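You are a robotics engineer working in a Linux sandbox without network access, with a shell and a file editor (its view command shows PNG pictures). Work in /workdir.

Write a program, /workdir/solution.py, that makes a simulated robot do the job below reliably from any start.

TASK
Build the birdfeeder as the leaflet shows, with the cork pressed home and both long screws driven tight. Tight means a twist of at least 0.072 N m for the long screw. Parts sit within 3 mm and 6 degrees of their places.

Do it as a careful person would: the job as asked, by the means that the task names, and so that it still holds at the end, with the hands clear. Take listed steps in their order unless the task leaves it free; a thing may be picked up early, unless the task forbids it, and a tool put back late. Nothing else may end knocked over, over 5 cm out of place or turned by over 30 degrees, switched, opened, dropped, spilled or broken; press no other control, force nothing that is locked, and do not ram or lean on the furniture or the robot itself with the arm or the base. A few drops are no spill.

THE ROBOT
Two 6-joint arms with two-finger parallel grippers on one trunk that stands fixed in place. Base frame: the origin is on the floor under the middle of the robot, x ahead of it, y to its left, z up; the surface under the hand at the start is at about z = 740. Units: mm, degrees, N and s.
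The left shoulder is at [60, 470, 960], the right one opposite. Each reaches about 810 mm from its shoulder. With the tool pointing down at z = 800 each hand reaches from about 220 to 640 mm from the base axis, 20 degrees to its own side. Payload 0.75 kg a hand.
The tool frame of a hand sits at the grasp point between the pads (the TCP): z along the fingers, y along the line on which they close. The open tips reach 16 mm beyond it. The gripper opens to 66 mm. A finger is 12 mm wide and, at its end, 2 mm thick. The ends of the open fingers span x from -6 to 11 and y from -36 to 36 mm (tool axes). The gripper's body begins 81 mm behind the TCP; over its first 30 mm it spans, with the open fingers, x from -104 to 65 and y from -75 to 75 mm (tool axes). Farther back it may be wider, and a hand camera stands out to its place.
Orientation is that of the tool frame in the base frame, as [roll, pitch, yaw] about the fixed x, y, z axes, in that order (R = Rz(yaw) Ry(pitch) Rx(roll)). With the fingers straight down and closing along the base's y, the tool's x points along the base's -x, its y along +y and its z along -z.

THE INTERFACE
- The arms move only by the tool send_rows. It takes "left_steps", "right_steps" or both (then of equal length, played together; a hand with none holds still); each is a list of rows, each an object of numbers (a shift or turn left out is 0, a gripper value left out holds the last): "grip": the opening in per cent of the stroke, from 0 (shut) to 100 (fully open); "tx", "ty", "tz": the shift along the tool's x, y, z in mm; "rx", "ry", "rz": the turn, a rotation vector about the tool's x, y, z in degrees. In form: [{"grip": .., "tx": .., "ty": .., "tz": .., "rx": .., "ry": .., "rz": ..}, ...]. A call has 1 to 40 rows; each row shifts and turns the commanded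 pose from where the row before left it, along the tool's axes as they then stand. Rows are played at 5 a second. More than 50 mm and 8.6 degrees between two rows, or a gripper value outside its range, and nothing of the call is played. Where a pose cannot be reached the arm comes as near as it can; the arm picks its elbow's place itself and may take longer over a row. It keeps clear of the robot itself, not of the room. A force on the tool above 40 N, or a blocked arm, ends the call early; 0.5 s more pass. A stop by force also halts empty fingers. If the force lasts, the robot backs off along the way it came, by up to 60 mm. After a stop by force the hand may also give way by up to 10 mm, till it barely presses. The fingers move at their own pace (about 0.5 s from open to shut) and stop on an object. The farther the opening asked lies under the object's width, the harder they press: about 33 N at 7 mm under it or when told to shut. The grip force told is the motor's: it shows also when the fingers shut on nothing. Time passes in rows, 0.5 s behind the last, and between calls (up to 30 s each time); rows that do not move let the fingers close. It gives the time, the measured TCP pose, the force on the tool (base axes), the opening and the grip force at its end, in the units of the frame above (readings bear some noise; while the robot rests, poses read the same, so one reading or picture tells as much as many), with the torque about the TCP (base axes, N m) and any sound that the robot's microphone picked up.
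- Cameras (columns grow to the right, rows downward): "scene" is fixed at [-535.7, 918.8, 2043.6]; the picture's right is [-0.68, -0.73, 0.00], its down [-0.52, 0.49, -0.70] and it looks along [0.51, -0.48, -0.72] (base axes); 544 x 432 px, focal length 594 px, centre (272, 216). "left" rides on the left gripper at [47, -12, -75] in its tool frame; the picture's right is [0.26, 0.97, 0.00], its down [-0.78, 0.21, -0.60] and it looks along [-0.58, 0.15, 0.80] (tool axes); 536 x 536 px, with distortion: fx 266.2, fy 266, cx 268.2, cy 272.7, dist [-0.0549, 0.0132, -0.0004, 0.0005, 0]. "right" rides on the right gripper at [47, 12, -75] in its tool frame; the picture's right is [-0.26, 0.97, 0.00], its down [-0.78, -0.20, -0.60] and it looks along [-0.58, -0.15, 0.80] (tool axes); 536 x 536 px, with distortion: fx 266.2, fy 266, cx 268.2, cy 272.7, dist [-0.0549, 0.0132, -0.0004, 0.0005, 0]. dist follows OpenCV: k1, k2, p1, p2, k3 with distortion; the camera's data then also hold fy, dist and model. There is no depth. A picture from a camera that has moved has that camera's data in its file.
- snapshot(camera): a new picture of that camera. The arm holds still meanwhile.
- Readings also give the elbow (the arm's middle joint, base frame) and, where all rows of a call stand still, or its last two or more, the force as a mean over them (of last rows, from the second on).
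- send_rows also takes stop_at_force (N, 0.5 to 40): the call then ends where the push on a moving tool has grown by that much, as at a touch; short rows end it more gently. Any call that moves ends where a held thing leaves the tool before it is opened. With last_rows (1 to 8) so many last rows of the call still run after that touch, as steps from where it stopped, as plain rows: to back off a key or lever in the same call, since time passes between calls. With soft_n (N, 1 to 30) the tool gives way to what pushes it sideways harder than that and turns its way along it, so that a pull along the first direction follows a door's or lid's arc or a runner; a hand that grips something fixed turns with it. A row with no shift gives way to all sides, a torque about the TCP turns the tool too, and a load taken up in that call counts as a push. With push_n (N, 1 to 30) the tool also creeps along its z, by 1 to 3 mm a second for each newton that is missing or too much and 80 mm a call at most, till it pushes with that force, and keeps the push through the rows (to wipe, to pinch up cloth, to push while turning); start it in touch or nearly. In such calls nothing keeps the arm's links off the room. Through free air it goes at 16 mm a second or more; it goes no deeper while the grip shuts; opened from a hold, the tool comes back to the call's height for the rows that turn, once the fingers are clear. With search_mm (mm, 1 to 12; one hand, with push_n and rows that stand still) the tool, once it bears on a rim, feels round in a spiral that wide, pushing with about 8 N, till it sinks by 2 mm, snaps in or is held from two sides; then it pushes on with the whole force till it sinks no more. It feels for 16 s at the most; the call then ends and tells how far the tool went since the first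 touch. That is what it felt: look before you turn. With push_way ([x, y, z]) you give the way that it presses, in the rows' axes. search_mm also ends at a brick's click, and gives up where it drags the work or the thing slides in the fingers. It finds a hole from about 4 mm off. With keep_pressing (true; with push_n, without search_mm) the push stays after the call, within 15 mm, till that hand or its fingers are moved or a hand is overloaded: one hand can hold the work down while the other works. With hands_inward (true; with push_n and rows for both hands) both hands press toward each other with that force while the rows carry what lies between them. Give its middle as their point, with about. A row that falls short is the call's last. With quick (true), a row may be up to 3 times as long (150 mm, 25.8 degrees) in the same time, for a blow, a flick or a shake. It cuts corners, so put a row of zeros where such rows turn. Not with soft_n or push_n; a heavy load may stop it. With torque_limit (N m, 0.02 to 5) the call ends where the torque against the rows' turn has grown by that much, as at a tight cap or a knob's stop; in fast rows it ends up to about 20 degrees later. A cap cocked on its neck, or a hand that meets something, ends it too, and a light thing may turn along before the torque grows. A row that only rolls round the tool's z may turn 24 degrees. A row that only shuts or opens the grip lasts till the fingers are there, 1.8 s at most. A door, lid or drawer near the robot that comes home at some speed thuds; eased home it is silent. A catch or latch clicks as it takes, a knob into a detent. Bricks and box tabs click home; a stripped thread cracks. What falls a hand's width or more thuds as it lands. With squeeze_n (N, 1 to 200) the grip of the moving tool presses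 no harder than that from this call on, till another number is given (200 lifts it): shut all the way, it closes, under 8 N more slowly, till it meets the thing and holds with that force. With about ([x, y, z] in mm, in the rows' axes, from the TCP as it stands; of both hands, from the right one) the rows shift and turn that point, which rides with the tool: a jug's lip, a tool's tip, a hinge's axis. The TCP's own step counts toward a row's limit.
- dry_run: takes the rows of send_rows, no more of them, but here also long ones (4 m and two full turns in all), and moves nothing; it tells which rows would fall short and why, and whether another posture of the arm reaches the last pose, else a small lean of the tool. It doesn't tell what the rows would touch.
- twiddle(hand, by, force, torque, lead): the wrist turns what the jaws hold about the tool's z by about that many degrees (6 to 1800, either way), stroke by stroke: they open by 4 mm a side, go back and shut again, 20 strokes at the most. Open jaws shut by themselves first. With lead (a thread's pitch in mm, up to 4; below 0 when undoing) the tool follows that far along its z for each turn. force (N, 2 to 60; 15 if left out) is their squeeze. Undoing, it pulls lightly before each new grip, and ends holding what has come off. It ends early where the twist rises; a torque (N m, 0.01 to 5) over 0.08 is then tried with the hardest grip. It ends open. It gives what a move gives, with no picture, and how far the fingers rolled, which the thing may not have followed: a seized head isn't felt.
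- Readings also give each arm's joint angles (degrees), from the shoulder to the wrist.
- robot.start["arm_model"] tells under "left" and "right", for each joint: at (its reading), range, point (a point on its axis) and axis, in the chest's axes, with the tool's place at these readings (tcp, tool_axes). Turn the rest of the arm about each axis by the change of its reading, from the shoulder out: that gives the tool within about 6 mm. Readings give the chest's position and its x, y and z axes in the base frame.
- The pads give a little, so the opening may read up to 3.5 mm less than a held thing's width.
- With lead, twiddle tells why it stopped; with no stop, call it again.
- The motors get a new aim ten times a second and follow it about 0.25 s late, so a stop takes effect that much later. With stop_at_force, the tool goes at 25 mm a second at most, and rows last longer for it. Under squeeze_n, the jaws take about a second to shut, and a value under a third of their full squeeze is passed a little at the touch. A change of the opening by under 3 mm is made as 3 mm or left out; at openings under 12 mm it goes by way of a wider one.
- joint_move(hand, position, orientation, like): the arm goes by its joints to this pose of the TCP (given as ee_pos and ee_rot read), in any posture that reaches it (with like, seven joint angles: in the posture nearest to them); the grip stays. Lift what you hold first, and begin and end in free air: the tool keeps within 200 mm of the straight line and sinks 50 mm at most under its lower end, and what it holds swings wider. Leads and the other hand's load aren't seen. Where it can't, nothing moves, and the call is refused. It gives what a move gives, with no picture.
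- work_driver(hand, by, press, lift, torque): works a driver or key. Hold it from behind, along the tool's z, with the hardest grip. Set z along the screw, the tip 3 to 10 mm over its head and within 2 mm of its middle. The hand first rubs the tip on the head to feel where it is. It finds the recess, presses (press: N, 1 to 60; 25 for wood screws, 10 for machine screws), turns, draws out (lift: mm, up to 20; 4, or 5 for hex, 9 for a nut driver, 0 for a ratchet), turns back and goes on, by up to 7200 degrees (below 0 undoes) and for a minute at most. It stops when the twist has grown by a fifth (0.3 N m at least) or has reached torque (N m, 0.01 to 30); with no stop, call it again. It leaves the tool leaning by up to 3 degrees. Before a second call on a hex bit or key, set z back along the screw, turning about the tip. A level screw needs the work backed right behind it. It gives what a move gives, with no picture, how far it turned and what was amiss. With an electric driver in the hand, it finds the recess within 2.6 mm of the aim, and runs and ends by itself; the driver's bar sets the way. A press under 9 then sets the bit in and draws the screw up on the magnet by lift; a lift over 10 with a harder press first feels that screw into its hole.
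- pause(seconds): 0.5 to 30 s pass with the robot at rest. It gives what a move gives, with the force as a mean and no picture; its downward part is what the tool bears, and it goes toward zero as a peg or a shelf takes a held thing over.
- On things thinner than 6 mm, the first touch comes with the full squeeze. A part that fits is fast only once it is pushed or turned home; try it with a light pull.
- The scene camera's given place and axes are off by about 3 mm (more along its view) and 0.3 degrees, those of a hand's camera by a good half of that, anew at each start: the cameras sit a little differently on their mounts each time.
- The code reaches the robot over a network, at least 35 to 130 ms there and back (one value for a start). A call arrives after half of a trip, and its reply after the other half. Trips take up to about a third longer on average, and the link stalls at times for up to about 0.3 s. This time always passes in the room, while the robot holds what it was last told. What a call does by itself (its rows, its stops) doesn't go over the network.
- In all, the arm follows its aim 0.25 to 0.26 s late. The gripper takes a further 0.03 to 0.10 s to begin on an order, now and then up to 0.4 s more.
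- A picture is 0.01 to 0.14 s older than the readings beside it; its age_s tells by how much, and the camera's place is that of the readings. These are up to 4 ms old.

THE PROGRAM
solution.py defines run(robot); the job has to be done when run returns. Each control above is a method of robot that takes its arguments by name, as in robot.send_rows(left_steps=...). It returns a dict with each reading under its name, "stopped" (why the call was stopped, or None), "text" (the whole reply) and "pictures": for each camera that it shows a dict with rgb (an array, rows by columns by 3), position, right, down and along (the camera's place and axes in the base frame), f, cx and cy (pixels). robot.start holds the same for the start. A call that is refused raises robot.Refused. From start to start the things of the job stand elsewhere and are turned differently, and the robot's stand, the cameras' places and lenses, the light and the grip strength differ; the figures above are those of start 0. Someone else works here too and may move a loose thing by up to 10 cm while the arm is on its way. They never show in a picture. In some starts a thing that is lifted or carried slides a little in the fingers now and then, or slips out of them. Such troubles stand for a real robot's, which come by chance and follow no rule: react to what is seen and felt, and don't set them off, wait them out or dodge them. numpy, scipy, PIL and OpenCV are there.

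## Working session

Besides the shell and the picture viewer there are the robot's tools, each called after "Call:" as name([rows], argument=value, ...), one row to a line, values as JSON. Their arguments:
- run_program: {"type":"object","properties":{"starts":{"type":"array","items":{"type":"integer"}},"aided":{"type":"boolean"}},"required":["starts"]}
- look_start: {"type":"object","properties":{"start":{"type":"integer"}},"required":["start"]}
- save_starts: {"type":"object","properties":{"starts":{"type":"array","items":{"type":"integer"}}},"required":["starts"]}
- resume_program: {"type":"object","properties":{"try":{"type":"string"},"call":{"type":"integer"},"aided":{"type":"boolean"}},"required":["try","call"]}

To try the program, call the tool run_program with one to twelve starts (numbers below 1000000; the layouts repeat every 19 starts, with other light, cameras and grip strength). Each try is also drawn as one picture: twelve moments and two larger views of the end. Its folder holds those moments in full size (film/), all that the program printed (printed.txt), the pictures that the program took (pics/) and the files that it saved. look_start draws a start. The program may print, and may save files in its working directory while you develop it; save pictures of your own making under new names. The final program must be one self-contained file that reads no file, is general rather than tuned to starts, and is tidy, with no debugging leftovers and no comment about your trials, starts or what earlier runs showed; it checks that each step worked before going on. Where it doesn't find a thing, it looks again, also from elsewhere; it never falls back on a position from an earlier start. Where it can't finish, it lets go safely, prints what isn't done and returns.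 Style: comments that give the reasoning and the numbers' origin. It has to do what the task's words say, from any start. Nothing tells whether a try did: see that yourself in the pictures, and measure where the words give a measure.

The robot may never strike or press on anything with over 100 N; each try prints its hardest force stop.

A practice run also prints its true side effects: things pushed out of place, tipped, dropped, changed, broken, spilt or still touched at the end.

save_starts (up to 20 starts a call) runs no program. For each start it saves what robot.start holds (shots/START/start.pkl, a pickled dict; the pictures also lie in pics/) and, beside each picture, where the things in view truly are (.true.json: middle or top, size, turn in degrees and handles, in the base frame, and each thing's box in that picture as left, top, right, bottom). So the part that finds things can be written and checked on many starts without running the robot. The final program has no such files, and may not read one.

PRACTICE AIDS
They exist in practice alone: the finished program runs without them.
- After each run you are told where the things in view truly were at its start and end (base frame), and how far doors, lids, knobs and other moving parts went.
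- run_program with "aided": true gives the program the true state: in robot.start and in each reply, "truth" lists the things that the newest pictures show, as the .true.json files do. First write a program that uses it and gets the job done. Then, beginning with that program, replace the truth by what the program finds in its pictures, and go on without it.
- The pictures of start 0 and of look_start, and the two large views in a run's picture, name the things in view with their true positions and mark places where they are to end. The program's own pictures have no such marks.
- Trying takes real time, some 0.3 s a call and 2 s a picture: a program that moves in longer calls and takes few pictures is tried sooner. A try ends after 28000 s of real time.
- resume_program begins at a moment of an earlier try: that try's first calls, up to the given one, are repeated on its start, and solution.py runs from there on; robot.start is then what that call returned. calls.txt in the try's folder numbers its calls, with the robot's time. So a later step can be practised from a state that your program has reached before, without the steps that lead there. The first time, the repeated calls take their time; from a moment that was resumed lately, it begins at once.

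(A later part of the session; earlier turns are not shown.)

```bash
cd /workdir; ls; wc -l src/*; cat tmp/cfg.json; cat src/m_job.py
```

```text
bak
dev
pics
runs
shots
solution.py
src
start0
tmp
   110 src/a_geom.py
   145 src/b_shape.py
   144 src/c_parts.py
   257 src/d_arm.py
   231 src/e_view.py
   180 src/f_hand.py
    83 src/g_space.py
   161 src/h_bench.py
   127 src/i_find.py
   228 src/j_survey.py
   291 src/k_plan.py
   402 src/l_moves.py
   432 src/m_job.py
  2791 total
{"troubles":8}


# ----------------------------------------------------------------------------
# The job.
# ----------------------------------------------------------------------------
# The base is where neither arm reaches all of it, so it is drawn near, with its ridge across the
# robot's front: there the left arm reaches both gables' seats and the right arm the roof's.
SITE = np.array([338.0, 30.0])
TIGHT = 0.072            # N m, as the task asks
WRIST_FRICTION = 0.13    # N m; the most that the wrist's twist reads with nothing to resist it
FOOTPRINT = Shape([box(-110, 110, -107.3, 107.3, 0, 28, False)], step=8)


class Job(Handling):
    def __init__(self, robot):
        super().__init__(robot)
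        self.fast = []        # the cork once it is home, and the screws once they are tight

    def loose(self):
        return [t for t in self.bench.things if t.parent is None and t.kind in SEATS]

    def seats(self, kind, feeder=None):
        feeder = self.feeder(kind) if feeder is None else feeder
        taken = [t.seat for t in self.bench.of(kind) if t.seat is not None]
        free = [seat for seat in SEATS[kind] if all(np.linalg.norm((seat - other)[:3, 3]) > 10 for other in taken)]
        # A screw slides the last part of its way by itself: lower down, the fingers would meet the hanger.
        short = 58 if kind is SCREW else 0
        return [Goal(feeder @ seat @ likeness, kind.entry, seat, likeness, short) for seat in free for likeness in likenesses(kind)]

    def spots(self, thing, way=()):
        """Free places on the table, off the base's way, from which a hand can later take the thing to its seat."""
        kind, at = thing.kind, thing.pose()[:2, 3]
        if kind in (PANE, SCREW, DRIVER):
            return []  # they do not stand by themselves
        seats, onward = self.seats(kind, way[-1] if way else None), []
        for hand, grasp in itertools.product(self.bench.hands, grasps(kind)):
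            cost = grasp.cost + min(strain(hand, shifted(seat.T @ grasp.T, (seat.entry + HOVER) * EZ)) for seat in seats)
            if cost < 8 and not grasp.rough:
                onward.append((cost, hand, grasp))
        onward = sorted(onward, key=lambda option: option[0])[:40]
        solids = self.bench.solids([thing]) + [(FOOTPRINT, T) for T in way]
        grid = [np.array([x, y]) for x in range(265, 581, 35) for y in range(-440, 521, 40)]
        goals = []
        for xy, yaw in itertools.product(grid, range(0, kind.symmetry, 45)):
            T = flat(*xy, TABLE, yaw) @ kind.rests[0]
            if all(gap(thing.shape, T, *solid, 25) >= 25 for solid in solids):
                later = min((cost + strain(hand, T @ grasp.T) for cost, hand, grasp in onward), default=0)
                goals.append(Goal(T, 0, cost=later + np.linalg.norm(xy - at) / 200 + (max(310 - xy[0], 0) / 40) ** 2))
        goals.sort(key=lambda goal: goal.cost)
        return [Goal(goal.T @ likeness, 0, cost=goal.cost) for goal in goals[:120] for likeness in likenesses(kind)]

    def recover(self):
        """After trouble: notes what has left the fingers, and draws the hands back from what they touch."""
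        for hand in self.bench.hands:
            thing = hand.held
            if thing and not hand.grasp.holds(hand.width):
                thing.pass_to(None, spread(10, 10))
                thing.lost, hand.held = True, None
            if self.bench.space(hand, postures=[]).room(hand.q, hand.width, hand.load()) < 10:
                with contextlib.suppress(Trouble):
                    hand.retreat(shifted(hand.pose(), 30 * EZ)) if hand.held else hand.back_off(40)

    def persist(self, what, done, step, tries=8):
        """Repeats a step, which goes on from however things then stand, till done() holds."""
        for _ in range(tries):
            if done():
                return
            checkpoint(self, what)  # DEV
            try:
                for thing in self.bench.things:
                    if thing.lost:
                        self.survey.find_again(thing)
                if not done():
                    step()
            except Trouble as trouble:
                print(f'{what}: {trouble}')
                note('TROUBLE', what, trouble)  # DEV
                self.recover()
        if not done():
            raise Trouble(f'gave up on {what}')

    def move(self, thing, goals, limit=60.0):
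        """Takes the thing, if it is not held yet, to one of the goals; False if no grasp serves for any."""
        chosen = plan(self.bench, thing, goals, limit) if goals else None
        if chosen:
            hand, grasp, goal = chosen
            if hand.held is None:
                self.take(hand, thing, grasp)
            if hand.held is thing:
                (self.set_down if goal.seat is None else self.seat)(hand, goal)
        return bool(chosen)

    def unseat(self, kind, limit):
        """The roof or the hanger counts as not fitted if it has slid off its seat by that much; tells whether it has."""
        part, = self.bench.of(kind)
        if part.seat is not None and misfit(part.shape, part.T, part.seat).max() > limit:
            part.seat = None
        return part.seat is None

    def fit(self, kind):
        """Seats one more part of the kind. One that only an awkward grasp takes there goes by way of the
        table, and so does one that fails again and again; but a pane goes no more easily into its rack."""
        waiting = [t for t in self.bench.of(kind) if t.seat is None]
        thing = min(waiting, key=lambda t: -t.pose()[0, 3])
        limits, failures = iter([15]), itertools.count(1)

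        def step():
            held = thing.parent in self.bench.hands
            if kind is SCREW and len(waiting) == 2 and self.unseat(HANGER, 4.0):
                self.clear_hands()
                self.fit_all(HANGER)
            elif held and kind is not PANE and next(failures) % (3 if kind is SCREW else 2) == 0:
                self.put_away(thing.parent)
            elif not (self.move(thing, self.seats(kind), next(limits, 60)) or self.move(thing, self.spots(thing))
                      or self.rake(thing) or self.move(thing, self.seats(kind))):
                thing.lost = thing.parent is None
                raise Trouble('it is out of reach')

        self.persist(f'the {kind.name}', lambda: thing.seat is not None, step, 10)

    def fit_all(self, kind):
        while any(thing.seat is None for thing in self.bench.of(kind)):
            self.fit(kind)

    def ways(self):
        """Ways for the base to a site, as (cost, poses, loose things in the way); the cheapest is returned."""
        start, loose = self.base.pose(), self.loose()
        fixed = self.bench.solids(loose + [self.base])
        margins = [min(6, gap(FOOTPRINT, start, *solid) - 1) for solid in fixed]
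        nearest = wrap(-90 - yaw_of(start), 180)
        options = []
        for dx, dy, turned, bend, (begin, end) in itertools.product(
                (-10, 0, 10, 25), range(-50, 31, 10), [nearest] + [nearest - math.copysign(180, nearest)] * (abs(nearest) > 50),
                ((0, 0), (0, -40), (0, 40), (-50, 0)), ((0, 1), (0, 0.5), (0.5, 1))[:3 if abs(nearest) > 15 else 1]):
            cost = (dx / 12) ** 2 + (dy / 20) ** 2 + abs(turned) / 60 + np.abs(bend).sum() / 80 + 0.3 * (end - begin < 1)
            options.append((cost, SITE + (dx, dy), turned, np.array(bend), begin, end))
        best = (math.inf, None, None)
        for cost, site, turned, bend, begin, end in sorted(options, key=lambda option: option[0]):
            if cost >= best[0]:
                break
            way = [flat(*start[:2, 3] + t * (site - start[:2, 3]) + 4 * t * (1 - t) * bend, TABLE,
                        yaw_of(start) + turned * np.clip((t - begin) / (end - begin), 0, 1)) for t in np.linspace(0, 1, 15)[1:]]
            onward = [shifted(way[-1], -by * EY) for by in (60, 120, 180)]
            if all(gap(FOOTPRINT, T, *solid, 6) >= margin for T in way[::-1] + onward for solid, margin in zip(fixed, margins)):
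                # What would be left between the base and the robot's stand is in the way, too.
                blocking = [t for t in loose if any(gap(FOOTPRINT, T, t.shape, t.pose(), 12) < 12
                                                    for T in way + [shifted(way[-1], -30 * EX)])]
                cost += sum(1 if t.kind is WEDGE else 4 for t in blocking)
                if cost < best[0]:
                    best = (cost, way, blocking)
        if best[1] is None:
            raise Trouble('there is no free way for the base')
        note('way', best[0], best[1][-1][:2, 3], [t.kind.name for t in best[2]])  # DEV
        return best[1:]

    def drag(self, way):
        """Takes the base by a wall and slides it as far along the way as one grasp allows."""
        options = []
        for hand in self.bench.hands:
            planner = Planner(self.bench, hand, self.base)
            for grasp in grasps(BASE):
                strains = [strain(hand, T @ grasp.T) for T in [self.base.pose()] + way]
                joints = [hand.joints_for(T @ grasp.T) for T in [self.base.pose()] + way]
                count = next((k for k, q in enumerate(joints) if q is None or k and np.abs(q - joints[k - 1]).max() > 40), len(joints)) - 1
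                if count > 0:
                    # Pulled off its line of travel, the base twists in the fingers.
                    lever = np.cross(unit(way[-1][:3, 3] - self.base.pose()[:3, 3]), self.base.pose()[:3, :3] @ grasp.T[:3, 3])[2]
                    cost = grasp.cost + max(strains[:count + 1]) + (lever / 50) ** 2 + (len(way) - count) + 8 * (count < len(way))
                    options.append((cost, planner, grasp, count))
        best, least = None, math.inf
        for cost, planner, grasp, count in sorted(options, key=lambda option: option[0]):
            if cost < least:
                last = way[count - 1] @ grasp.T
                cost += planner.taking(grasp) + planner.crowding(
                    planner.after, [(T @ grasp.T, grasp.opening, ()) for T in way[count - 1::-3]]
                    + [(planner.hand.standoff(last, grasp.depth + 10), grasp.opening, ())])
            if cost < least:
                best, least = (planner.hand, grasp, count), cost
        if best is None:
            raise Trouble('the base is out of reach')
        hand, grasp, count = best
        note('drag', hand.name, least, grasp.T[:3, 3], count)  # DEV
        self.bench.make_way(hand, [hand.joints_for(T @ grasp.T) for T in way[count - 1::-3]])
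        if self.reach_for(hand, self.base, grasp):
            self.close_on(hand, self.base, grasp)
            hand.held = None
            try:
                path = [hand.joints_for(T @ inv(self.base.T), 1.0) for T in way[:count]]
                hand.follow([q for q in path if q is not None], STEADY, touch=True)
            finally:
                hand.held = self.base
                self.let_go(hand, None, spread(1, 1))
                T = self.base.pose()
                self.base.put(None, flat(*T[:2, 3], TABLE, yaw_of(T)), lying(BASE, 4, 3))
            self.base.lost = not self.look([hand], self.base)
            note('dragged', self.base.T[:3, 3], yaw_of(self.base.T))  # DEV

    def base_near(self):
        T = self.base.pose()
        dx, dy = T[:2, 3] - SITE
        return not self.base.lost and -18 < dx < 32 and -58 < dy < 38 and abs(wrap(yaw_of(T) + 90, 180)) < 7

    def bring_base(self):
        def step():
            way, blocking = self.ways()
            blocking = [hand.held for hand in self.bench.hands if hand.held] + sorted(blocking, key=lambda t: t.kind is not WEDGE)
            if not blocking:
                self.drag(way)
            elif not (blocking[0].kind is WEDGE and self.move(blocking[0], self.seats(WEDGE), 9)):
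                if not self.move(blocking[0], self.spots(blocking[0], way), 25):
                    if not (self.rake(blocking[0]) or self.move(blocking[0], self.spots(blocking[0], way))):
                        raise Trouble(f'the {blocking[0].kind.name} is in the way and out of reach')

        self.persist('the base', self.base_near, step, 14)

    def touch(self, thing, touches, shove=np.zeros(3)):
        """Brings the fingers' ends to the best of some poses at the thing, from which they can also go on
        by the shove. Returns that hand and pose, or None if the thing was not where it was thought."""
        options = [(touch.cost + max(strain(hand, shifted(thing.pose() @ touch.T, by)) for by in (shove, 20 * EZ)), hand, touch)
                   for hand in self.bench.hands if hand.held is None for touch in touches]
        planners, best, least = {hand: Planner(self.bench, hand, thing) for hand in self.bench.hands}, None, 60.0
        for cost, hand, touch in sorted(options, key=lambda option: option[0]):
            if cost < least:
                poses = [shifted(thing.pose() @ touch.T, share * shove) for share in (0.33, 0.67, 1)]
                cost += planners[hand].taking(touch) + planners[hand].crowding(planners[hand].after, [(T, touch.opening, ()) for T in poses])
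            if cost < least:
                best, least = (hand, touch), cost
        if best is None:
            raise Trouble(f'the {thing.kind.name} is out of reach')
        note('touch', best[0].name, least, tw(inv(DOWN_T) @ best[1].T)[3:])  # DEV
        self.bench.make_way(best[0], [best[0].joints_for(shifted(thing.pose() @ best[1].T, shove))])
        return best if self.reach_for(best[0], thing, best[1]) else None

    def push(self, thing, touches, way, distance, slack):
        """Pushes a thing over the table by the distance; the fingers start `slack` mm short of it."""
        hand, touch = self.touch(thing, touches, (distance + slack) * way) or (None, None)
        if hand:
            start = thing.pose()
            try:
                hand.go(shifted(start @ touch.T, (distance + slack) * way), STEADY / 2, touch=True)
            finally:
                gone = max((hand.pose() - start @ touch.T)[:3, 3] @ way - slack, 0)
                thing.put(None, shifted(start, gone * way), lying(thing.kind, 4, 3))
            hand.back_off(75, 40)
            thing.lost = not self.look([hand], thing)
            note('pushed', thing.T[:3, 3], yaw_of(thing.T))  # DEV

    def rake(self, thing):
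        """Close to the stand no hand fits round the wedge. The shut fingers, leaning away from the stand by
        their own taper, reach its near slope and draw it out as far as there is room. False if that is no help."""
        if thing.kind is not WEDGE or thing.parent is not None or thing.pose()[0, 3] > 240:
            return False
        near, solids = -math.copysign(1, thing.pose()[0, 1]), self.bench.solids([thing])
        way = -near * thing.pose()[:3, 1]
        room = next((by for by in range(0, 55, 3) if any(gap(thing.shape, shifted(thing.pose(), by * way), *solid, 1) < 1
                                                         for solid in solids)), 55) - 4
        touches = [Grasp((0, near * (y + 5.5), 31.8 - 0.955 * y), 90 + 90 * s, pitch, -s * near * roll, 0, 0, 45,
                         cost=(12 - y) / 2, round_=True)
                   for y in (5, 7, 9, 12) for s in SIGNS for pitch in range(-30, 31, 10) for roll in (16, 20, 24)]
        if room > 10:
            self.push(thing, touches, way, room, 4)
        return room > 10

    def press(self, hand, force):
        """Presses straight down; tells whether something snapped. The robot's own pressing ends at 30 N. For
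        more, the hand is sent 60 mm down, which the force stop cuts short at some 50 N."""
        way = hand.firm_way()
        if force <= 30:
            reply = hand.send([{}] * 12, push_n=force, push_way=way.tolist())
        else:
            reply = hand.send(shifts([force / 8 * way] * 8))
        note('press', force, reply['stopped'], reply[hand.name + '_force'])  # DEV
        hand.withdraw(-35 * way)
        return 'snap' in (reply.get('heard') or '')

    def press_cork(self):
        """The cork snaps as it goes home, and the loose roof may slide under the push."""
        (cork,), (roof,) = self.bench.of(CORK), self.bench.of(ROOF)
        touches = [Grasp((0, 0, 26 + 5 * abs(math.sin(pitch * DEG))), yaw, pitch, 0, 14, 14, 12, cost=(pitch / 12) ** 2)
                   for yaw in range(0, 360, 30) for pitch in range(-30, 31, 10)]
        forces = iter((30, 50, 60, 70, 70, 70))

        def step():
            self.fit_all(ROOF)
            hand, touch = self.touch(cork, touches) or (None, None)
            if hand:
                force = next(forces)
                snapped = self.press(hand, force)
                hand.back_off(30)
                hand.open_to(OPENING)
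                self.belief.loosen(roof.block, lying(ROOF, 2, 1))
                self.belief.loosen(cork.block, spread((0.5, 0.5, 2), (2, 2, 0.1)))
                self.review(roof, self.base, cork)
                # Home, the cap's underside lies on the ridge; vision then has it within a millimetre.
                proud = (cork.T - inv(roof.seat) @ cork.seat)[2, 3]
                note('pressed', snapped, proud, tw(inv(roof.seat) @ roof.T))  # DEV
                if snapped or force > 50 and proud < 1:
                    self.fast.append(cork)
                self.unseat(ROOF, 1.8)

        self.persist('pressing the cork', lambda: cork in self.fast, step, 5)
        self.fit_all(ROOF)

    def heads(self, screw, shove=np.zeros(3)):
        """The driver's poses on the screw's head."""
        head = flat(*apply(screw.pose(), (0, 0, SCREW_LENGTH)) + shove)
        return [Goal(head @ flat(0, 0, 0, yaw), 0, np.eye(4), flat(0, 0, 0, yaw), kept=True) for yaw in range(0, 360, 30)]

    def short_of_reach(self, limit):
        """How far the feeder has to go to the right for the right arm to stand the driver on both screws
        within that limit of strain."""
        hand, grasp = self.bench.right, grasps(DRIVER)[0]
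        for by in range(0, 300, 5):
            hovers = [[shifted(goal.T @ grasp.T, HOVER * EZ) for goal in self.heads(screw, -by * EY)] for screw in self.bench.of(SCREW)]
            if all(min(strain(hand, T) for T in poses) < limit for poses in hovers):
                return by
        raise Trouble('the driver cannot reach the screws')

    def push_feeder(self):
        """Both open fingers push low on the end wall, which keeps the feeder straight."""
        def step():
            end = math.copysign(1, self.base.pose()[1, 0])
            touches = [Grasp((end * 119, 0, 14), 90 + 90 * end * s, s * pitch, 0, OPENING, OPENING, 20, cost=-2)
                       for s in SIGNS for pitch in (35, 45, 55)]
            self.push(self.base, touches, -end * self.base.pose()[:3, 0], self.short_of_reach(0.2), 7)

        self.persist('pushing the feeder', lambda: not self.base.lost and self.short_of_reach(0.9) == 0, step, 4)

    def run_driver(self, approach, screw):
        """The driver runs while its bit is pressed on, and sinks by 1.8 mm a call, till its clutch slips with
        a click. The wrist then bears the screw's twist; tells whether that is enough, and the screw is down.
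        A screw that leans, or stands beside its pilot hole, only spins: its head is then led round the hole's axis."""
        hand, depths, stirs, twisted = approach.hand, [-math.inf], 0, False
        way = hand.firm_way(hand.held.T[:3, 3])
        try:
            while stirs < 4:
                path = np.zeros((11, 3))
                if len(depths) > 1 and depths[-1] < depths[-2] + 0.7 and not twisted:
                    centre = np.clip((self.base.pose() @ screw.seat - hand.held.pose())[:3, 3], -3, 3) * (1, 1, 0) * (stirs == 0)
                    path = [np.zeros(3), centre] + [centre + turn(EZ, 25 * k) @ EX * 2.8 for k in range(15)] + [centre] * 2
                    stirs += 1
                reply = hand.send(shifts(np.diff(path, axis=0) @ hand.pose()[:3, :3]), push_n=8, push_way=way.tolist())
                depths.append(FLOOR + SCREW_LENGTH - (hand.held.pose() - self.base.pose())[2, 3])
                note('drive', stirs, reply['stopped'], reply[hand.name + '_wrist_torque'], reply[hand.name + '_force'], depths[-1], tw(inv(approach.place()) @ hand.held.pose()))  # DEV
                if reply['stopped'] or approach.miss() > 8:
                    return False
                confirmed = twisted or 'click' in (reply.get('heard') or '')
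                twisted = reply[hand.name + '_wrist_torque'][2] > TIGHT + WRIST_FRICTION and depths[-1] > THREAD / 2
                if twisted and confirmed:
                    return True
            return False
        finally:
            hand.withdraw(-35 * way)

    def drive(self, screw):
        (driver,), (roof,), (hanger,) = (self.bench.of(kind) for kind in (DRIVER, ROOF, HANGER))

        def head():
            return flat(*apply(screw.pose(), (0, 0, SCREW_LENGTH)))

        def step():
            chosen = plan(self.bench, driver, self.heads(screw), 60)
            if chosen is None:
                raise Trouble('the driver cannot reach')
            hand, grasp, goal = chosen
            if hand.held is None:
                self.take(hand, driver, grasp)
            if hand.held is driver:
                approach = Approach(self, hand, goal, head, [self.base, roof, hanger, screw])
                approach.align(5, 1.2)
                approach.observe()
                approach.align(4, 1.0)
                approach.go(-3)
                if self.run_driver(approach, screw):
                    self.fast.append(screw)
                else:
                    self.stand(screw, screw.seat, 2.5)
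                    self.review(screw, hanger, roof)

        self.persist('driving a screw', lambda: screw in self.fast, step, 10)

    def put_away(self, hand):
        """What the hand holds goes back where it came from, or onto a free place of the table."""
        thing = hand.held
        if thing:
            step = functools.partial(self.put_back, hand) if thing.home else lambda: self.move(thing, self.spots(thing))
            self.persist(f'putting the {thing.kind.name} away', lambda: hand.held is None, step, 4)

    def drive_screws(self):
        self.push_feeder()
        for screw in self.bench.of(SCREW):
            self.belief.loosen(screw.block, spread((0.1, 0.1, 0.5), (0.3, 0.3, 0.1)))
            self.review(screw, *self.bench.of(HANGER), *self.bench.of(ROOF))
            note('head', tw(inv(screw.seat) @ screw.T), sds(self.belief.doubt(self.base, screw)))  # DEV
        for screw in sorted(self.bench.of(SCREW), key=lambda screw: screw.pose()[1, 3]):
            self.drive(screw)
        self.put_away(self.bench.right)

    def take_stock(self):
        self.survey.take_stock()
        self.base = self.survey.base

    def clear_hands(self):
        for hand in self.bench.hands:
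            try:
                self.put_away(hand)
                self.bench.park(hand)
            except Trouble as trouble:
                print(f'Not clear: {trouble}')

    def run(self):
        steps = [('finding the kit', self.take_stock), ('placing the base', self.bring_base)]
        for kind in SEATS:
            steps.append((f'fitting the {kind.name}', functools.partial(self.fit_all, kind)))
            if kind is CORK:
                steps.append(('pressing the cork', self.press_cork))
        steps.append(('driving the screws', self.drive_screws))
        steps = steps[getattr(self, 'stage', 0):]  # DEV
        try:
            while steps:
                steps[0][1]()
                steps.pop(0)
                self.stage = getattr(self, 'stage', 0) + 1  # DEV
        except Trouble as trouble:
            print(f'Stopped: {trouble}. Not done: ' + ', '.join(name for name, _ in steps) + '.')
        self.clear_hands()
        if not steps:
            print('The birdfeeder is built.')


def run(robot):
    Job(robot).run()
```

```bash
cd /workdir; cat src/l_moves.py
```

```text
# ----------------------------------------------------------------------------
# Setting a held part in.
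# ----------------------------------------------------------------------------
def offset(T, wanted):
    """How a pose lies against the wanted one: the shift in the room's axes, and the turn in degrees."""
    return T[:3, 3] - wanted[:3, 3], to_twist(T @ inv(wanted))[3:] / DEG


def misfit(shape, T, wanted):
    """The largest shift of the shape's lowest corners, along each of the wanted pose's axes."""
    foot = shape.corners[shape.corners[:, 2] < shape.corners[:, 2].min() + 7]
    return np.abs(apply(inv(wanted) @ T, foot) - foot).max(0)


class Approach:
    """A held thing over its seat, which is given in the pose that frame() tells; the supports are the
    things that this pose rests on. Where it can, the other hand comes to watch from the side."""

    def __init__(self, handling, hand, goal, frame, supports):
        self.handling, self.hand, self.thing, self.goal = handling, hand, hand.held, goal
        self.frame, self.supports = frame, supports
        bench, watcher = handling.bench, handling.bench.other(hand)
        hovers = (self.tool(self.over(goal.entry + share * HOVER)) for share in (1, 0.8, 0.6))
        hover, lowest = next((T for T in hovers if hand.joints_for(T, 1.0) is not None), None), self.tool(self.over(goal.short))
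        postures = [None if T is None else hand.joints_for(T, 1.0)
                    for T in (hover, lowest, hand.standoff(lowest, hand.grasp.depth + 45))]
        bench.make_way(hand, postures)
        bench.travel(hand, postures[0])
        T = self.over(goal.entry + 3)
        nearest = min(supports[1:] or supports, key=lambda support: np.linalg.norm((support.pose() - T)[:3, 3]))
        points = watch_points(bench, watcher, self.thing, T, nearest, [q for q in postures if q is not None])
        self.eyes = [hand, watcher] if bench.visit(watcher, [q for _, q in points[:8]]) else [hand]
        if self.thing.kind is SCREW:
            self.eyes.reverse()  # its own hand's camera looks along the way that it swings
        self.observe()

    def place(self, move=np.eye(4)):
        return self.frame() @ self.goal.seat @ move @ self.goal.likeness

    def over(self, height, aside=(0, 0)):
        return self.place(pose((*aside, height)))

    def tool(self, T):
        return T @ inv(self.thing.T)

    def height(self):
        return (self.thing.pose() - self.place())[2, 3]

    def miss(self, aside=(0, 0)):
        """How far the thing's tip, or the worse of its screw holes, is off its line."""
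        points = [(s * GABLE_X * (self.thing.kind in (ROOF, HANGER)), 0, 0) for s in SIGNS]
        return np.linalg.norm((apply(self.thing.pose(), points) - apply(self.over(0, aside), points))[:, :2], axis=1).max()

    def observe(self):
        if self.thing.kind is SCREW:
            # A newton on its tip turns it between the pads.
            self.thing.belief.loosen(self.thing.block, self.hand.play_of(spread((0.3, 0.1, 0.3), (0.7, 4, 0.7))))
        seen = self.handling.look(self.eyes, *self.supports, self.thing)
        note('  off', tw(inv(self.place()) @ self.thing.pose()), 'sd', sds(self.thing.belief.doubt(self.supports[0], self.thing)))  # DEV
        if not seen:
            raise Trouble(f'the {self.thing.kind.name} does not show in the hand')

    def go(self, height, aside=(0, 0), speed=SLOW, touch=True):
        self.hand.go(self.tool(self.over(height, aside)), speed, touch=touch)
        note('  go', height, tw(inv(self.over(height)) @ self.thing.pose()))  # DEV

    def align(self, height, tolerance, aside=(0, 0)):
        """Up to three moves through free air, each of which also improves the hand's trim."""
        for _ in range(3):
            if abs(self.height() - height) < 2.5 and self.miss(aside) < tolerance:
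                return
            self.go(height, aside, touch=False)

    def touched(self):
        """After a touch the base may have slid a little."""
        if self.supports[0].kind is BASE:
            self.thing.belief.loosen(self.supports[0].block, lying(BASE, 1.2, 0.6) * (1, 1, 0, 0, 0, 1))
        self.observe()

    def rise(self, height, speed=SLOW):
        """Straight up from where it is, so that nothing is dragged along."""
        if self.height() < height - 2:
            self.hand.retreat(shifted(self.hand.pose(), (height - self.height()) * EZ), speed)

    def lift_out(self):
        self.rise(self.goal.entry + 8, STEADY / 2)

    def splay(self):
        """The gables' outward lean in all, in degrees; a pane's end that has missed its groove makes 3.5 or more."""
        return -sum(to_twist(inv(t.seat) @ t.T)[4] for t in self.supports if t.kind is GABLE) / DEG

    def sits(self):
        """The cork stands proud till it is pressed, and a screw till it is driven. Heights of the wedge's and a
        pane's corners show only to 2.5 mm, but out of its seat either would stand 5 mm high or more."""
        kind = self.thing.kind
        miss = misfit(kind.shape, self.thing.pose(), self.place())
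        note('seated?', kind.name, miss, tw(inv(self.supports[0].pose() @ self.goal.seat @ self.goal.likeness) @ self.thing.pose()))  # DEV
        limits = {CORK: (3, 3, 11), SCREW: (3, 3, 18), WEDGE: (2.5, 2.5, 3.8), PANE: (2.5, 2.5, 4.5)}
        return (miss < limits.get(kind, 2.5)).all() and (kind is not PANE or self.splay() < 2.5)

    def stroke(self, sign):
        return [self.tool(self.place(move)) for move in stroke(self.thing.kind, sign)]

    def slide_in(self):
        """Either end may go first: the one that is easier on the arm, and the other after a failure."""
        hand, thing = self.hand, self.thing
        strains = {sign: max(strain(hand, T) for T in self.stroke(sign)) for sign in SIGNS}
        signs = sorted(SIGNS, key=strains.get)
        signs = [sign for sign in signs if strains[sign] < 10] or signs[:1]
        for attempt in range(4):
            sign = signs[attempt % len(signs)]
            hand.go(self.stroke(sign)[0], STEADY / 2)
            self.observe()
            self.handling.settle(hand, lambda: self.stroke(sign)[0], 1.8, 2)
            hand.trace(self.stroke(sign)[1:])
            self.touched()
            note('  splay', self.splay())  # DEV
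            if misfit(thing.shape, thing.pose(), self.over(min(self.height(), 0)))[2] < STROKES[thing.kind][1] and self.splay() < 2:
                return
            self.lift_out()
        raise Trouble(f'the {thing.kind.name} does not go in')

    def lay_on(self):
        """Nothing guides roof and hanger along the ridge, and sliding them would tilt the gables. They are
        set down and lifted again till their holes are within the screws' play, 1.5 mm, of their line."""
        self.go(5, touch=False)
        self.observe()
        for attempt in range(8):
            tolerance = 1.4 + 0.1 * attempt
            self.align(4, tolerance)
            self.go(-2)
            if self.miss() < tolerance:
                self.touched()
                if self.miss() < tolerance + 0.2 and self.height() < 2.5:
                    return
        raise Trouble(f'the {self.thing.kind.name} does not lie true')

    def poise(self, rim, tolerance, aside):
        """Brings the tip over a rim, higher than the arm scatters, and measures it there. aside() is its line."""
        self.rise(rim + 4.5)
        self.align(rim + 4.5, 2.5 * tolerance, aside())
        self.observe()
        self.align(rim + 4.5, tolerance, aside())

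    def dips(self, rim, aside):
        """Lowers the tip only 6 mm past the rim, since pressed on it the arm springs aside; tells whether it went in."""
        self.go(rim - 6, aside)
        return self.height() < rim - 3.6

    def peck(self, rim, tolerance=1.2):
        """Lowers a shaft into a hole. Where it stops, it is measured again, and later aimed a millimetre off, all round."""
        for attempt in range(9):
            aside = (attempt > 2) * np.array([math.cos(2.4 * attempt), math.sin(2.4 * attempt)])
            self.poise(rim, tolerance, lambda: aside)
            if self.dips(rim, aside):
                return
        raise Trouble(f'the {self.thing.kind.name} does not go in')

    def hole(self, kind):
        """How far the screw's hole in the roof or the hanger is off the seat."""
        part, = (support for support in self.supports if support.kind is kind)
        holes = apply(inv(self.frame() @ self.goal.seat) @ part.pose(), [(s * GABLE_X, 0, 0) for s in SIGNS])
        return min(holes[:, :2], key=np.linalg.norm)

    def thread(self):
        """Hanger and roof lie loose, and their holes a little apart. The tip is aimed between the two, but within
        the hanger's. If it then stands on the roof, it draws the hanger along to the roof's hole."""
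        def between():
            apart = self.hole(ROOF) - self.hole(HANGER)
            return self.hole(HANGER) + apart / max(2, np.linalg.norm(apart) / 0.6)

        rim = self.goal.entry
        for attempt in range(10):
            stray = 0.7 * (attempt > 3) * np.array([math.cos(2.4 * attempt), math.sin(2.4 * attempt)])
            self.poise(rim, 1.1, lambda: between() + stray)
            note('  holes', self.hole(HANGER), self.hole(ROOF))  # DEV
            if self.dips(rim, between() + stray):
                return
            # Vision tells the tip's height only to 2 mm, which is as much as the hanger's foot is thick.
            if self.height() < rim + 1:
                self.go(self.height() + 0.3, self.hole(ROOF) + 0.5 * unit(self.hole(ROOF) - self.hole(HANGER)))
                if self.dips(rim, self.hole(ROOF)):
                    return
        raise Trouble('the screw does not go in')

    def sink(self):
        """The rest of the way down a groove or hole, in steps that keep a jam's force under 25 N."""
        for height in np.linspace(self.height(), self.goal.short, 2 + int((self.height() - self.goal.short) / 25))[1:]:
            self.go(height, speed=STEADY / 2)
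            if self.height() > height + 6:
                raise Trouble(f'the {self.thing.kind.name} sticks')

    def lower(self):
        """If it fails, the thing is drawn straight out again, so that no later move drags the work along."""
        kind, entry = self.thing.kind, self.goal.entry
        try:
            if self.supports[0].kind is not BASE:
                self.peck(entry)
                self.goal.likeness = np.eye(4)
            elif kind in STROKES:
                self.slide_in()
            elif kind is CORK:
                self.peck(entry, 2.0)
            elif kind is SCREW:
                self.thread()
                # Under hanger and roof comes the gable's rim, which stands true on the base.
                self.frame = self.supports[0].pose
                self.peck(GABLE_HEIGHT)
            else:
                self.lay_on()
            if entry > 10:
                self.sink()
        except Trouble:
            self.lift_out()
            raise


# ----------------------------------------------------------------------------
# Handling: taking a thing, carrying it and letting go, each step checked by eye.
# ----------------------------------------------------------------------------
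class Handling:
    def __init__(self, robot):
        self.bench = Bench(robot)
        self.survey = Survey(self.bench)
        self.belief, self.base = self.bench.belief, None

    def upset(self, thing):
        """The covariance of what may have befallen a thing unnoticed: a slide in the fingers, a tilt in its
        seat, a nudge on the table."""
        if thing.parent in self.bench.hands:
            return thing.parent.play_of(spread((3, 0.3, 3), (1.5, 5, 1.5)))
        if thing.kind is SCREW and thing.parent is self.base:
            return np.diag(np.square(spread((0.3, 0.3, 6), (0.4, 0.4, 0.1))))
        if thing.kind is SCREW:
            return None  # the block is fixed and holds it straight
        if thing.seat is None:
            return np.diag(np.square(lying(thing.kind, 6, 4) if thing.parent is None else spread(2.5, 2)))
        if thing.kind in (GABLE, ROOF, HANGER):
            return np.diag(np.square(spread(0.3, (0.3, 3, 0.3)) if thing.kind is GABLE else lying(thing.kind, 3, 2)))
        return None

    def look(self, eyes, *things):
        """A picture from each of these hands. What a thing rests in is measured before it; tells whether the
        last thing was seen."""
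        views = [self.bench.snap(hand) for hand in eyes]
        order = [carrier for thing in things for carrier in reversed(thing.carriers()) if isinstance(carrier, Thing)]
        thing = things[-1]
        seen = {thing: self.bench.measure(views, thing, self.upset(thing)) for thing in dict.fromkeys(order)}[thing]
        if seen and (thing.parent is None or thing.kind is PERCH and thing.seat is None) and self.bench.slide(views, thing):
            return self.bench.measure(views, thing, self.upset(thing))
        return seen

    def review(self, thing, anchor, *others):
        """Looks at a thing from where an empty hand sees it best against the anchor; tells whether it shows."""
        hands = [hand for hand in self.bench.hands if hand.held is None]
        points = {hand: watch_points(self.bench, hand, thing, thing.pose(), anchor)[:8] for hand in hands}
        for hand in sorted(hands, key=lambda hand: points[hand][0][0] if points[hand] else math.inf):
            if self.bench.visit(hand, [q for _, q in points[hand]]) and self.look([hand], anchor, *others, thing):
                return True
        return False

    def settle(self, hand, target, tolerance, tries=3):
        """Small moves till the fingers' ends are within the tolerance of where target() has them.
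        Tells how far off they were at the last check."""
        for _ in range(tries):
            error = apply(hand.pose(), TIP) - apply(target(), TIP)
            note('  settle', error)  # DEV
            if np.linalg.norm(error / tolerance) < 1:
                break
            hand.go(target(), SLOW)
        return np.linalg.norm(error)

    def reach_for(self, hand, thing, grasp):
        """Brings the open fingers round the thing. False if it was not where the plan had it."""
        planned = thing.pose() @ grasp.T

        def target():
            return thing.pose() @ grasp.T

        def still_there():
            if not self.look([hand], thing):
                thing.lost = True
            shift, turned = offset(target(), planned)
            return not thing.lost and np.linalg.norm(shift) < 14 and np.linalg.norm(turned) < 9

        postures = [hand.joints_for(T) for T in (hand.standoff(planned, grasp.depth + LOOK), planned)]
        self.bench.make_way(hand, postures)
        self.bench.travel(hand, postures[0], OPENING)
        if not still_there():
            return False
        hand.go(hand.standoff(target(), grasp.depth), width=grasp.opening)
        if not still_there():
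            return False
        self.settle(hand, lambda: hand.standoff(target(), grasp.depth), (3, 3, 5))
        hand.go(target(), STEADY / 2)
        if self.settle(hand, target, (2.5, 2.5, 1.2 if thing.kind in (WEDGE, PERCH, CORK, HANGER) else 2.5)) > 4.5:
            # The fingers stand on something, or the robot holds them off its stand; either way it has cut the aim short.
            hand.aim, thing.lost = None, True
            hand.shyness += 0.8 * (planned[0, 3] < 215)
            raise Trouble(f'the fingers do not get to the {thing.kind.name}')
        return True

    def close_on(self, hand, thing, grasp):
        """The pads centre the thing and turn its faces to theirs."""
        if thing.kind is PERCH and grasp.contact[2] > TIP[2] - 2.5:
            # The lower finger is all but on the table. Nearly shut, it lets the hand come down past the perch's axis.
            hand.open_to(13.5)
            hand.go(thing.pose() @ grasp.T @ pose(3.5 * EZ), SLOW, touch=True)
        width = hand.open_to(0)
        note('grip', thing.kind.name, width, tw(inv(grasp.T) @ inv(thing.pose()) @ hand.pose()))  # DEV
        if not grasp.holds(width):
            hand.open_to(grasp.opening)
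            thing.lost = True
            raise Trouble(f'the grasp missed the {thing.kind.name}')
        contact = grasp.T @ pose(grasp.contact)
        if thing.parent and thing.parent.kind not in (BASE, ROOF):
            thing.home = thing.parent, thing.T
        thing.pass_to(hand, scatter_about(contact, spread((0.4, 3, 0.4), (3, 0.7, 4)) * (1 + 2 * grasp.rough)))
        squared, firm = adjoint(inv(contact)), spread((30, 0.2, 30), (2, 30, 0.4)) * (1 + 5 * grasp.rough)
        self.belief.learn(hand, thing, inv(grasp.T), squared.T @ np.diag(firm ** -2.0) @ squared)
        hand.held, hand.grasp, thing.seat = thing, grasp, None

    def take(self, hand, thing, grasp):
        if self.reach_for(hand, thing, grasp):
            lift = lift_of(thing)
            self.close_on(hand, thing, grasp)
            hand.retreat(shifted(hand.pose(), lift), STEADY / 2)
            if thing.kind is not SCREW:
                self.look([hand], thing)

    def let_go(self, hand, parent, deviations):
        """The aim is first taken back to where the hand is, or it would spring forward as it opens."""
        thing, grasp = hand.held, hand.grasp
        hand.play([hand.aim_for(hand.q)])
        thing.pass_to(parent, deviations)
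        hand.held = None
        hand.open_to(min(grasp.opening, grasp.size + 10))
        hand.back_off(*(grasp.depth + more for more in (45, 25, 10)))
        hand.open_to(OPENING)

    def set_down(self, hand, goal):
        """Puts the held thing on the table."""
        thing = hand.held
        postures = [hand.joints_for(shifted(goal.T, height * EZ) @ inv(thing.T)) for height in (HOVER, 0)]
        self.bench.make_way(hand, postures)
        self.bench.travel(hand, postures[0])
        self.look([hand], thing)
        hand.go(shifted(goal.T, -1.5 * EZ) @ inv(thing.T), STEADY / 2, touch=True)
        self.let_go(hand, None, spread(1, 1))
        T = thing.pose()
        thing.put(None, flat(*T[:2, 3], TABLE, yaw_of(T)) @ thing.kind.rests[0], lying(thing.kind, 3, 3))
        thing.lost = not self.look([hand], thing)

    def put_back(self, hand):
        """Stands the held thing in the rack or block that it came from. If it has turned between the pads, it may
        be out of reach upright; it then enters with some of that lean, which the hole takes out of it."""
        thing, (holder, T) = hand.held, hand.held.home
        entry, turned = 2 * holder.shape.half[2] - T[2, 3], to_twist(hand.grasp.T @ thing.T) * (0, 0, 0, 1, 1, 0)
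        over = shifted(holder.pose() @ T, (entry + 0.6 * HOVER) * EZ)
        lean = next((from_twist(share * turned) for share in (0, 0.3, 0.6)
                     if hand.joints_for(over @ from_twist(share * turned) @ inv(thing.T), 1.5) is not None), from_twist(turned))
        Approach(self, hand, Goal(holder.pose() @ T, entry, T, lean), holder.pose, [holder]).lower()
        self.let_go(hand, holder, spread(0.6, 0.5))

    def anchors(self, kind):
        """The seated parts that a part of that kind rests on or passes through."""
        kinds = {PANE: [GABLE], ROOF: [GABLE], CORK: [ROOF], HANGER: [ROOF], SCREW: [ROOF, HANGER]}.get(kind, [])
        return [thing for thing in self.bench.things if thing.kind in kinds and thing.seat is not None]

    def feeder(self, kind):
        """The base's pose as it counts for that kind. Roof and hanger lie loose and a little off: the cork
        goes with the roof, hanger and screws midway between all the holes that have to line up."""
        frames = [a.pose() @ inv(a.seat) for a in self.anchors(kind) if a.kind is not GABLE]
        frames += [self.base.pose()] * (kind is not CORK or not frames)
        ends = np.mean([apply(T, [(s * GABLE_X, 0, RIDGE) for s in SIGNS]) for T in frames], 0)
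        return flat(*ends.mean(0)[:2], self.base.pose()[2, 3], heading(ends[1] - ends[0]))

    def stand(self, screw, T, sunk):
        """A screw's holes leave it a millimetre of play at the head. It has sunk by up to twice `sunk` mm."""
        screw.put(self.base, shifted(T, -sunk * EZ), spread((0.3, 0.3, 1.2 * sunk), (0.4, 0.4, 0.1)))

    def seat(self, hand, goal):
        """Sets the held part in, lets go, and looks whether it sits."""
        thing, kind = hand.held, hand.held.kind
        approach = Approach(self, hand, goal, lambda: self.feeder(kind), [self.base] + self.anchors(kind))
        approach.lower()
        wanted = inv(self.base.pose()) @ approach.place()
        self.let_go(hand, approach.supports[-1] if kind is CORK else self.base, spread(0.6, 0.5))
        if kind is SCREW:
            self.stand(thing, wanted, 1.0)
        elif kind in STROKES:
            thing.put(self.base, wanted, spread((0.4, 0.4, 0.3), 0.3))
        seen = self.look(approach.eyes, *approach.supports, thing)
        if not (seen and approach.sits()):
            # One pair of pictures can mislead, and taking a part out again has its own risks.
            seen = self.review(thing, approach.supports[-1], *approach.supports) or seen
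        # A screw has nowhere to go but down its holes. Its head alone may be too small to show; the driver will feel it.
        thing.lost = not seen and kind is not SCREW
        if not thing.lost and approach.sits():
            thing.seat = goal.seat @ goal.likeness
```

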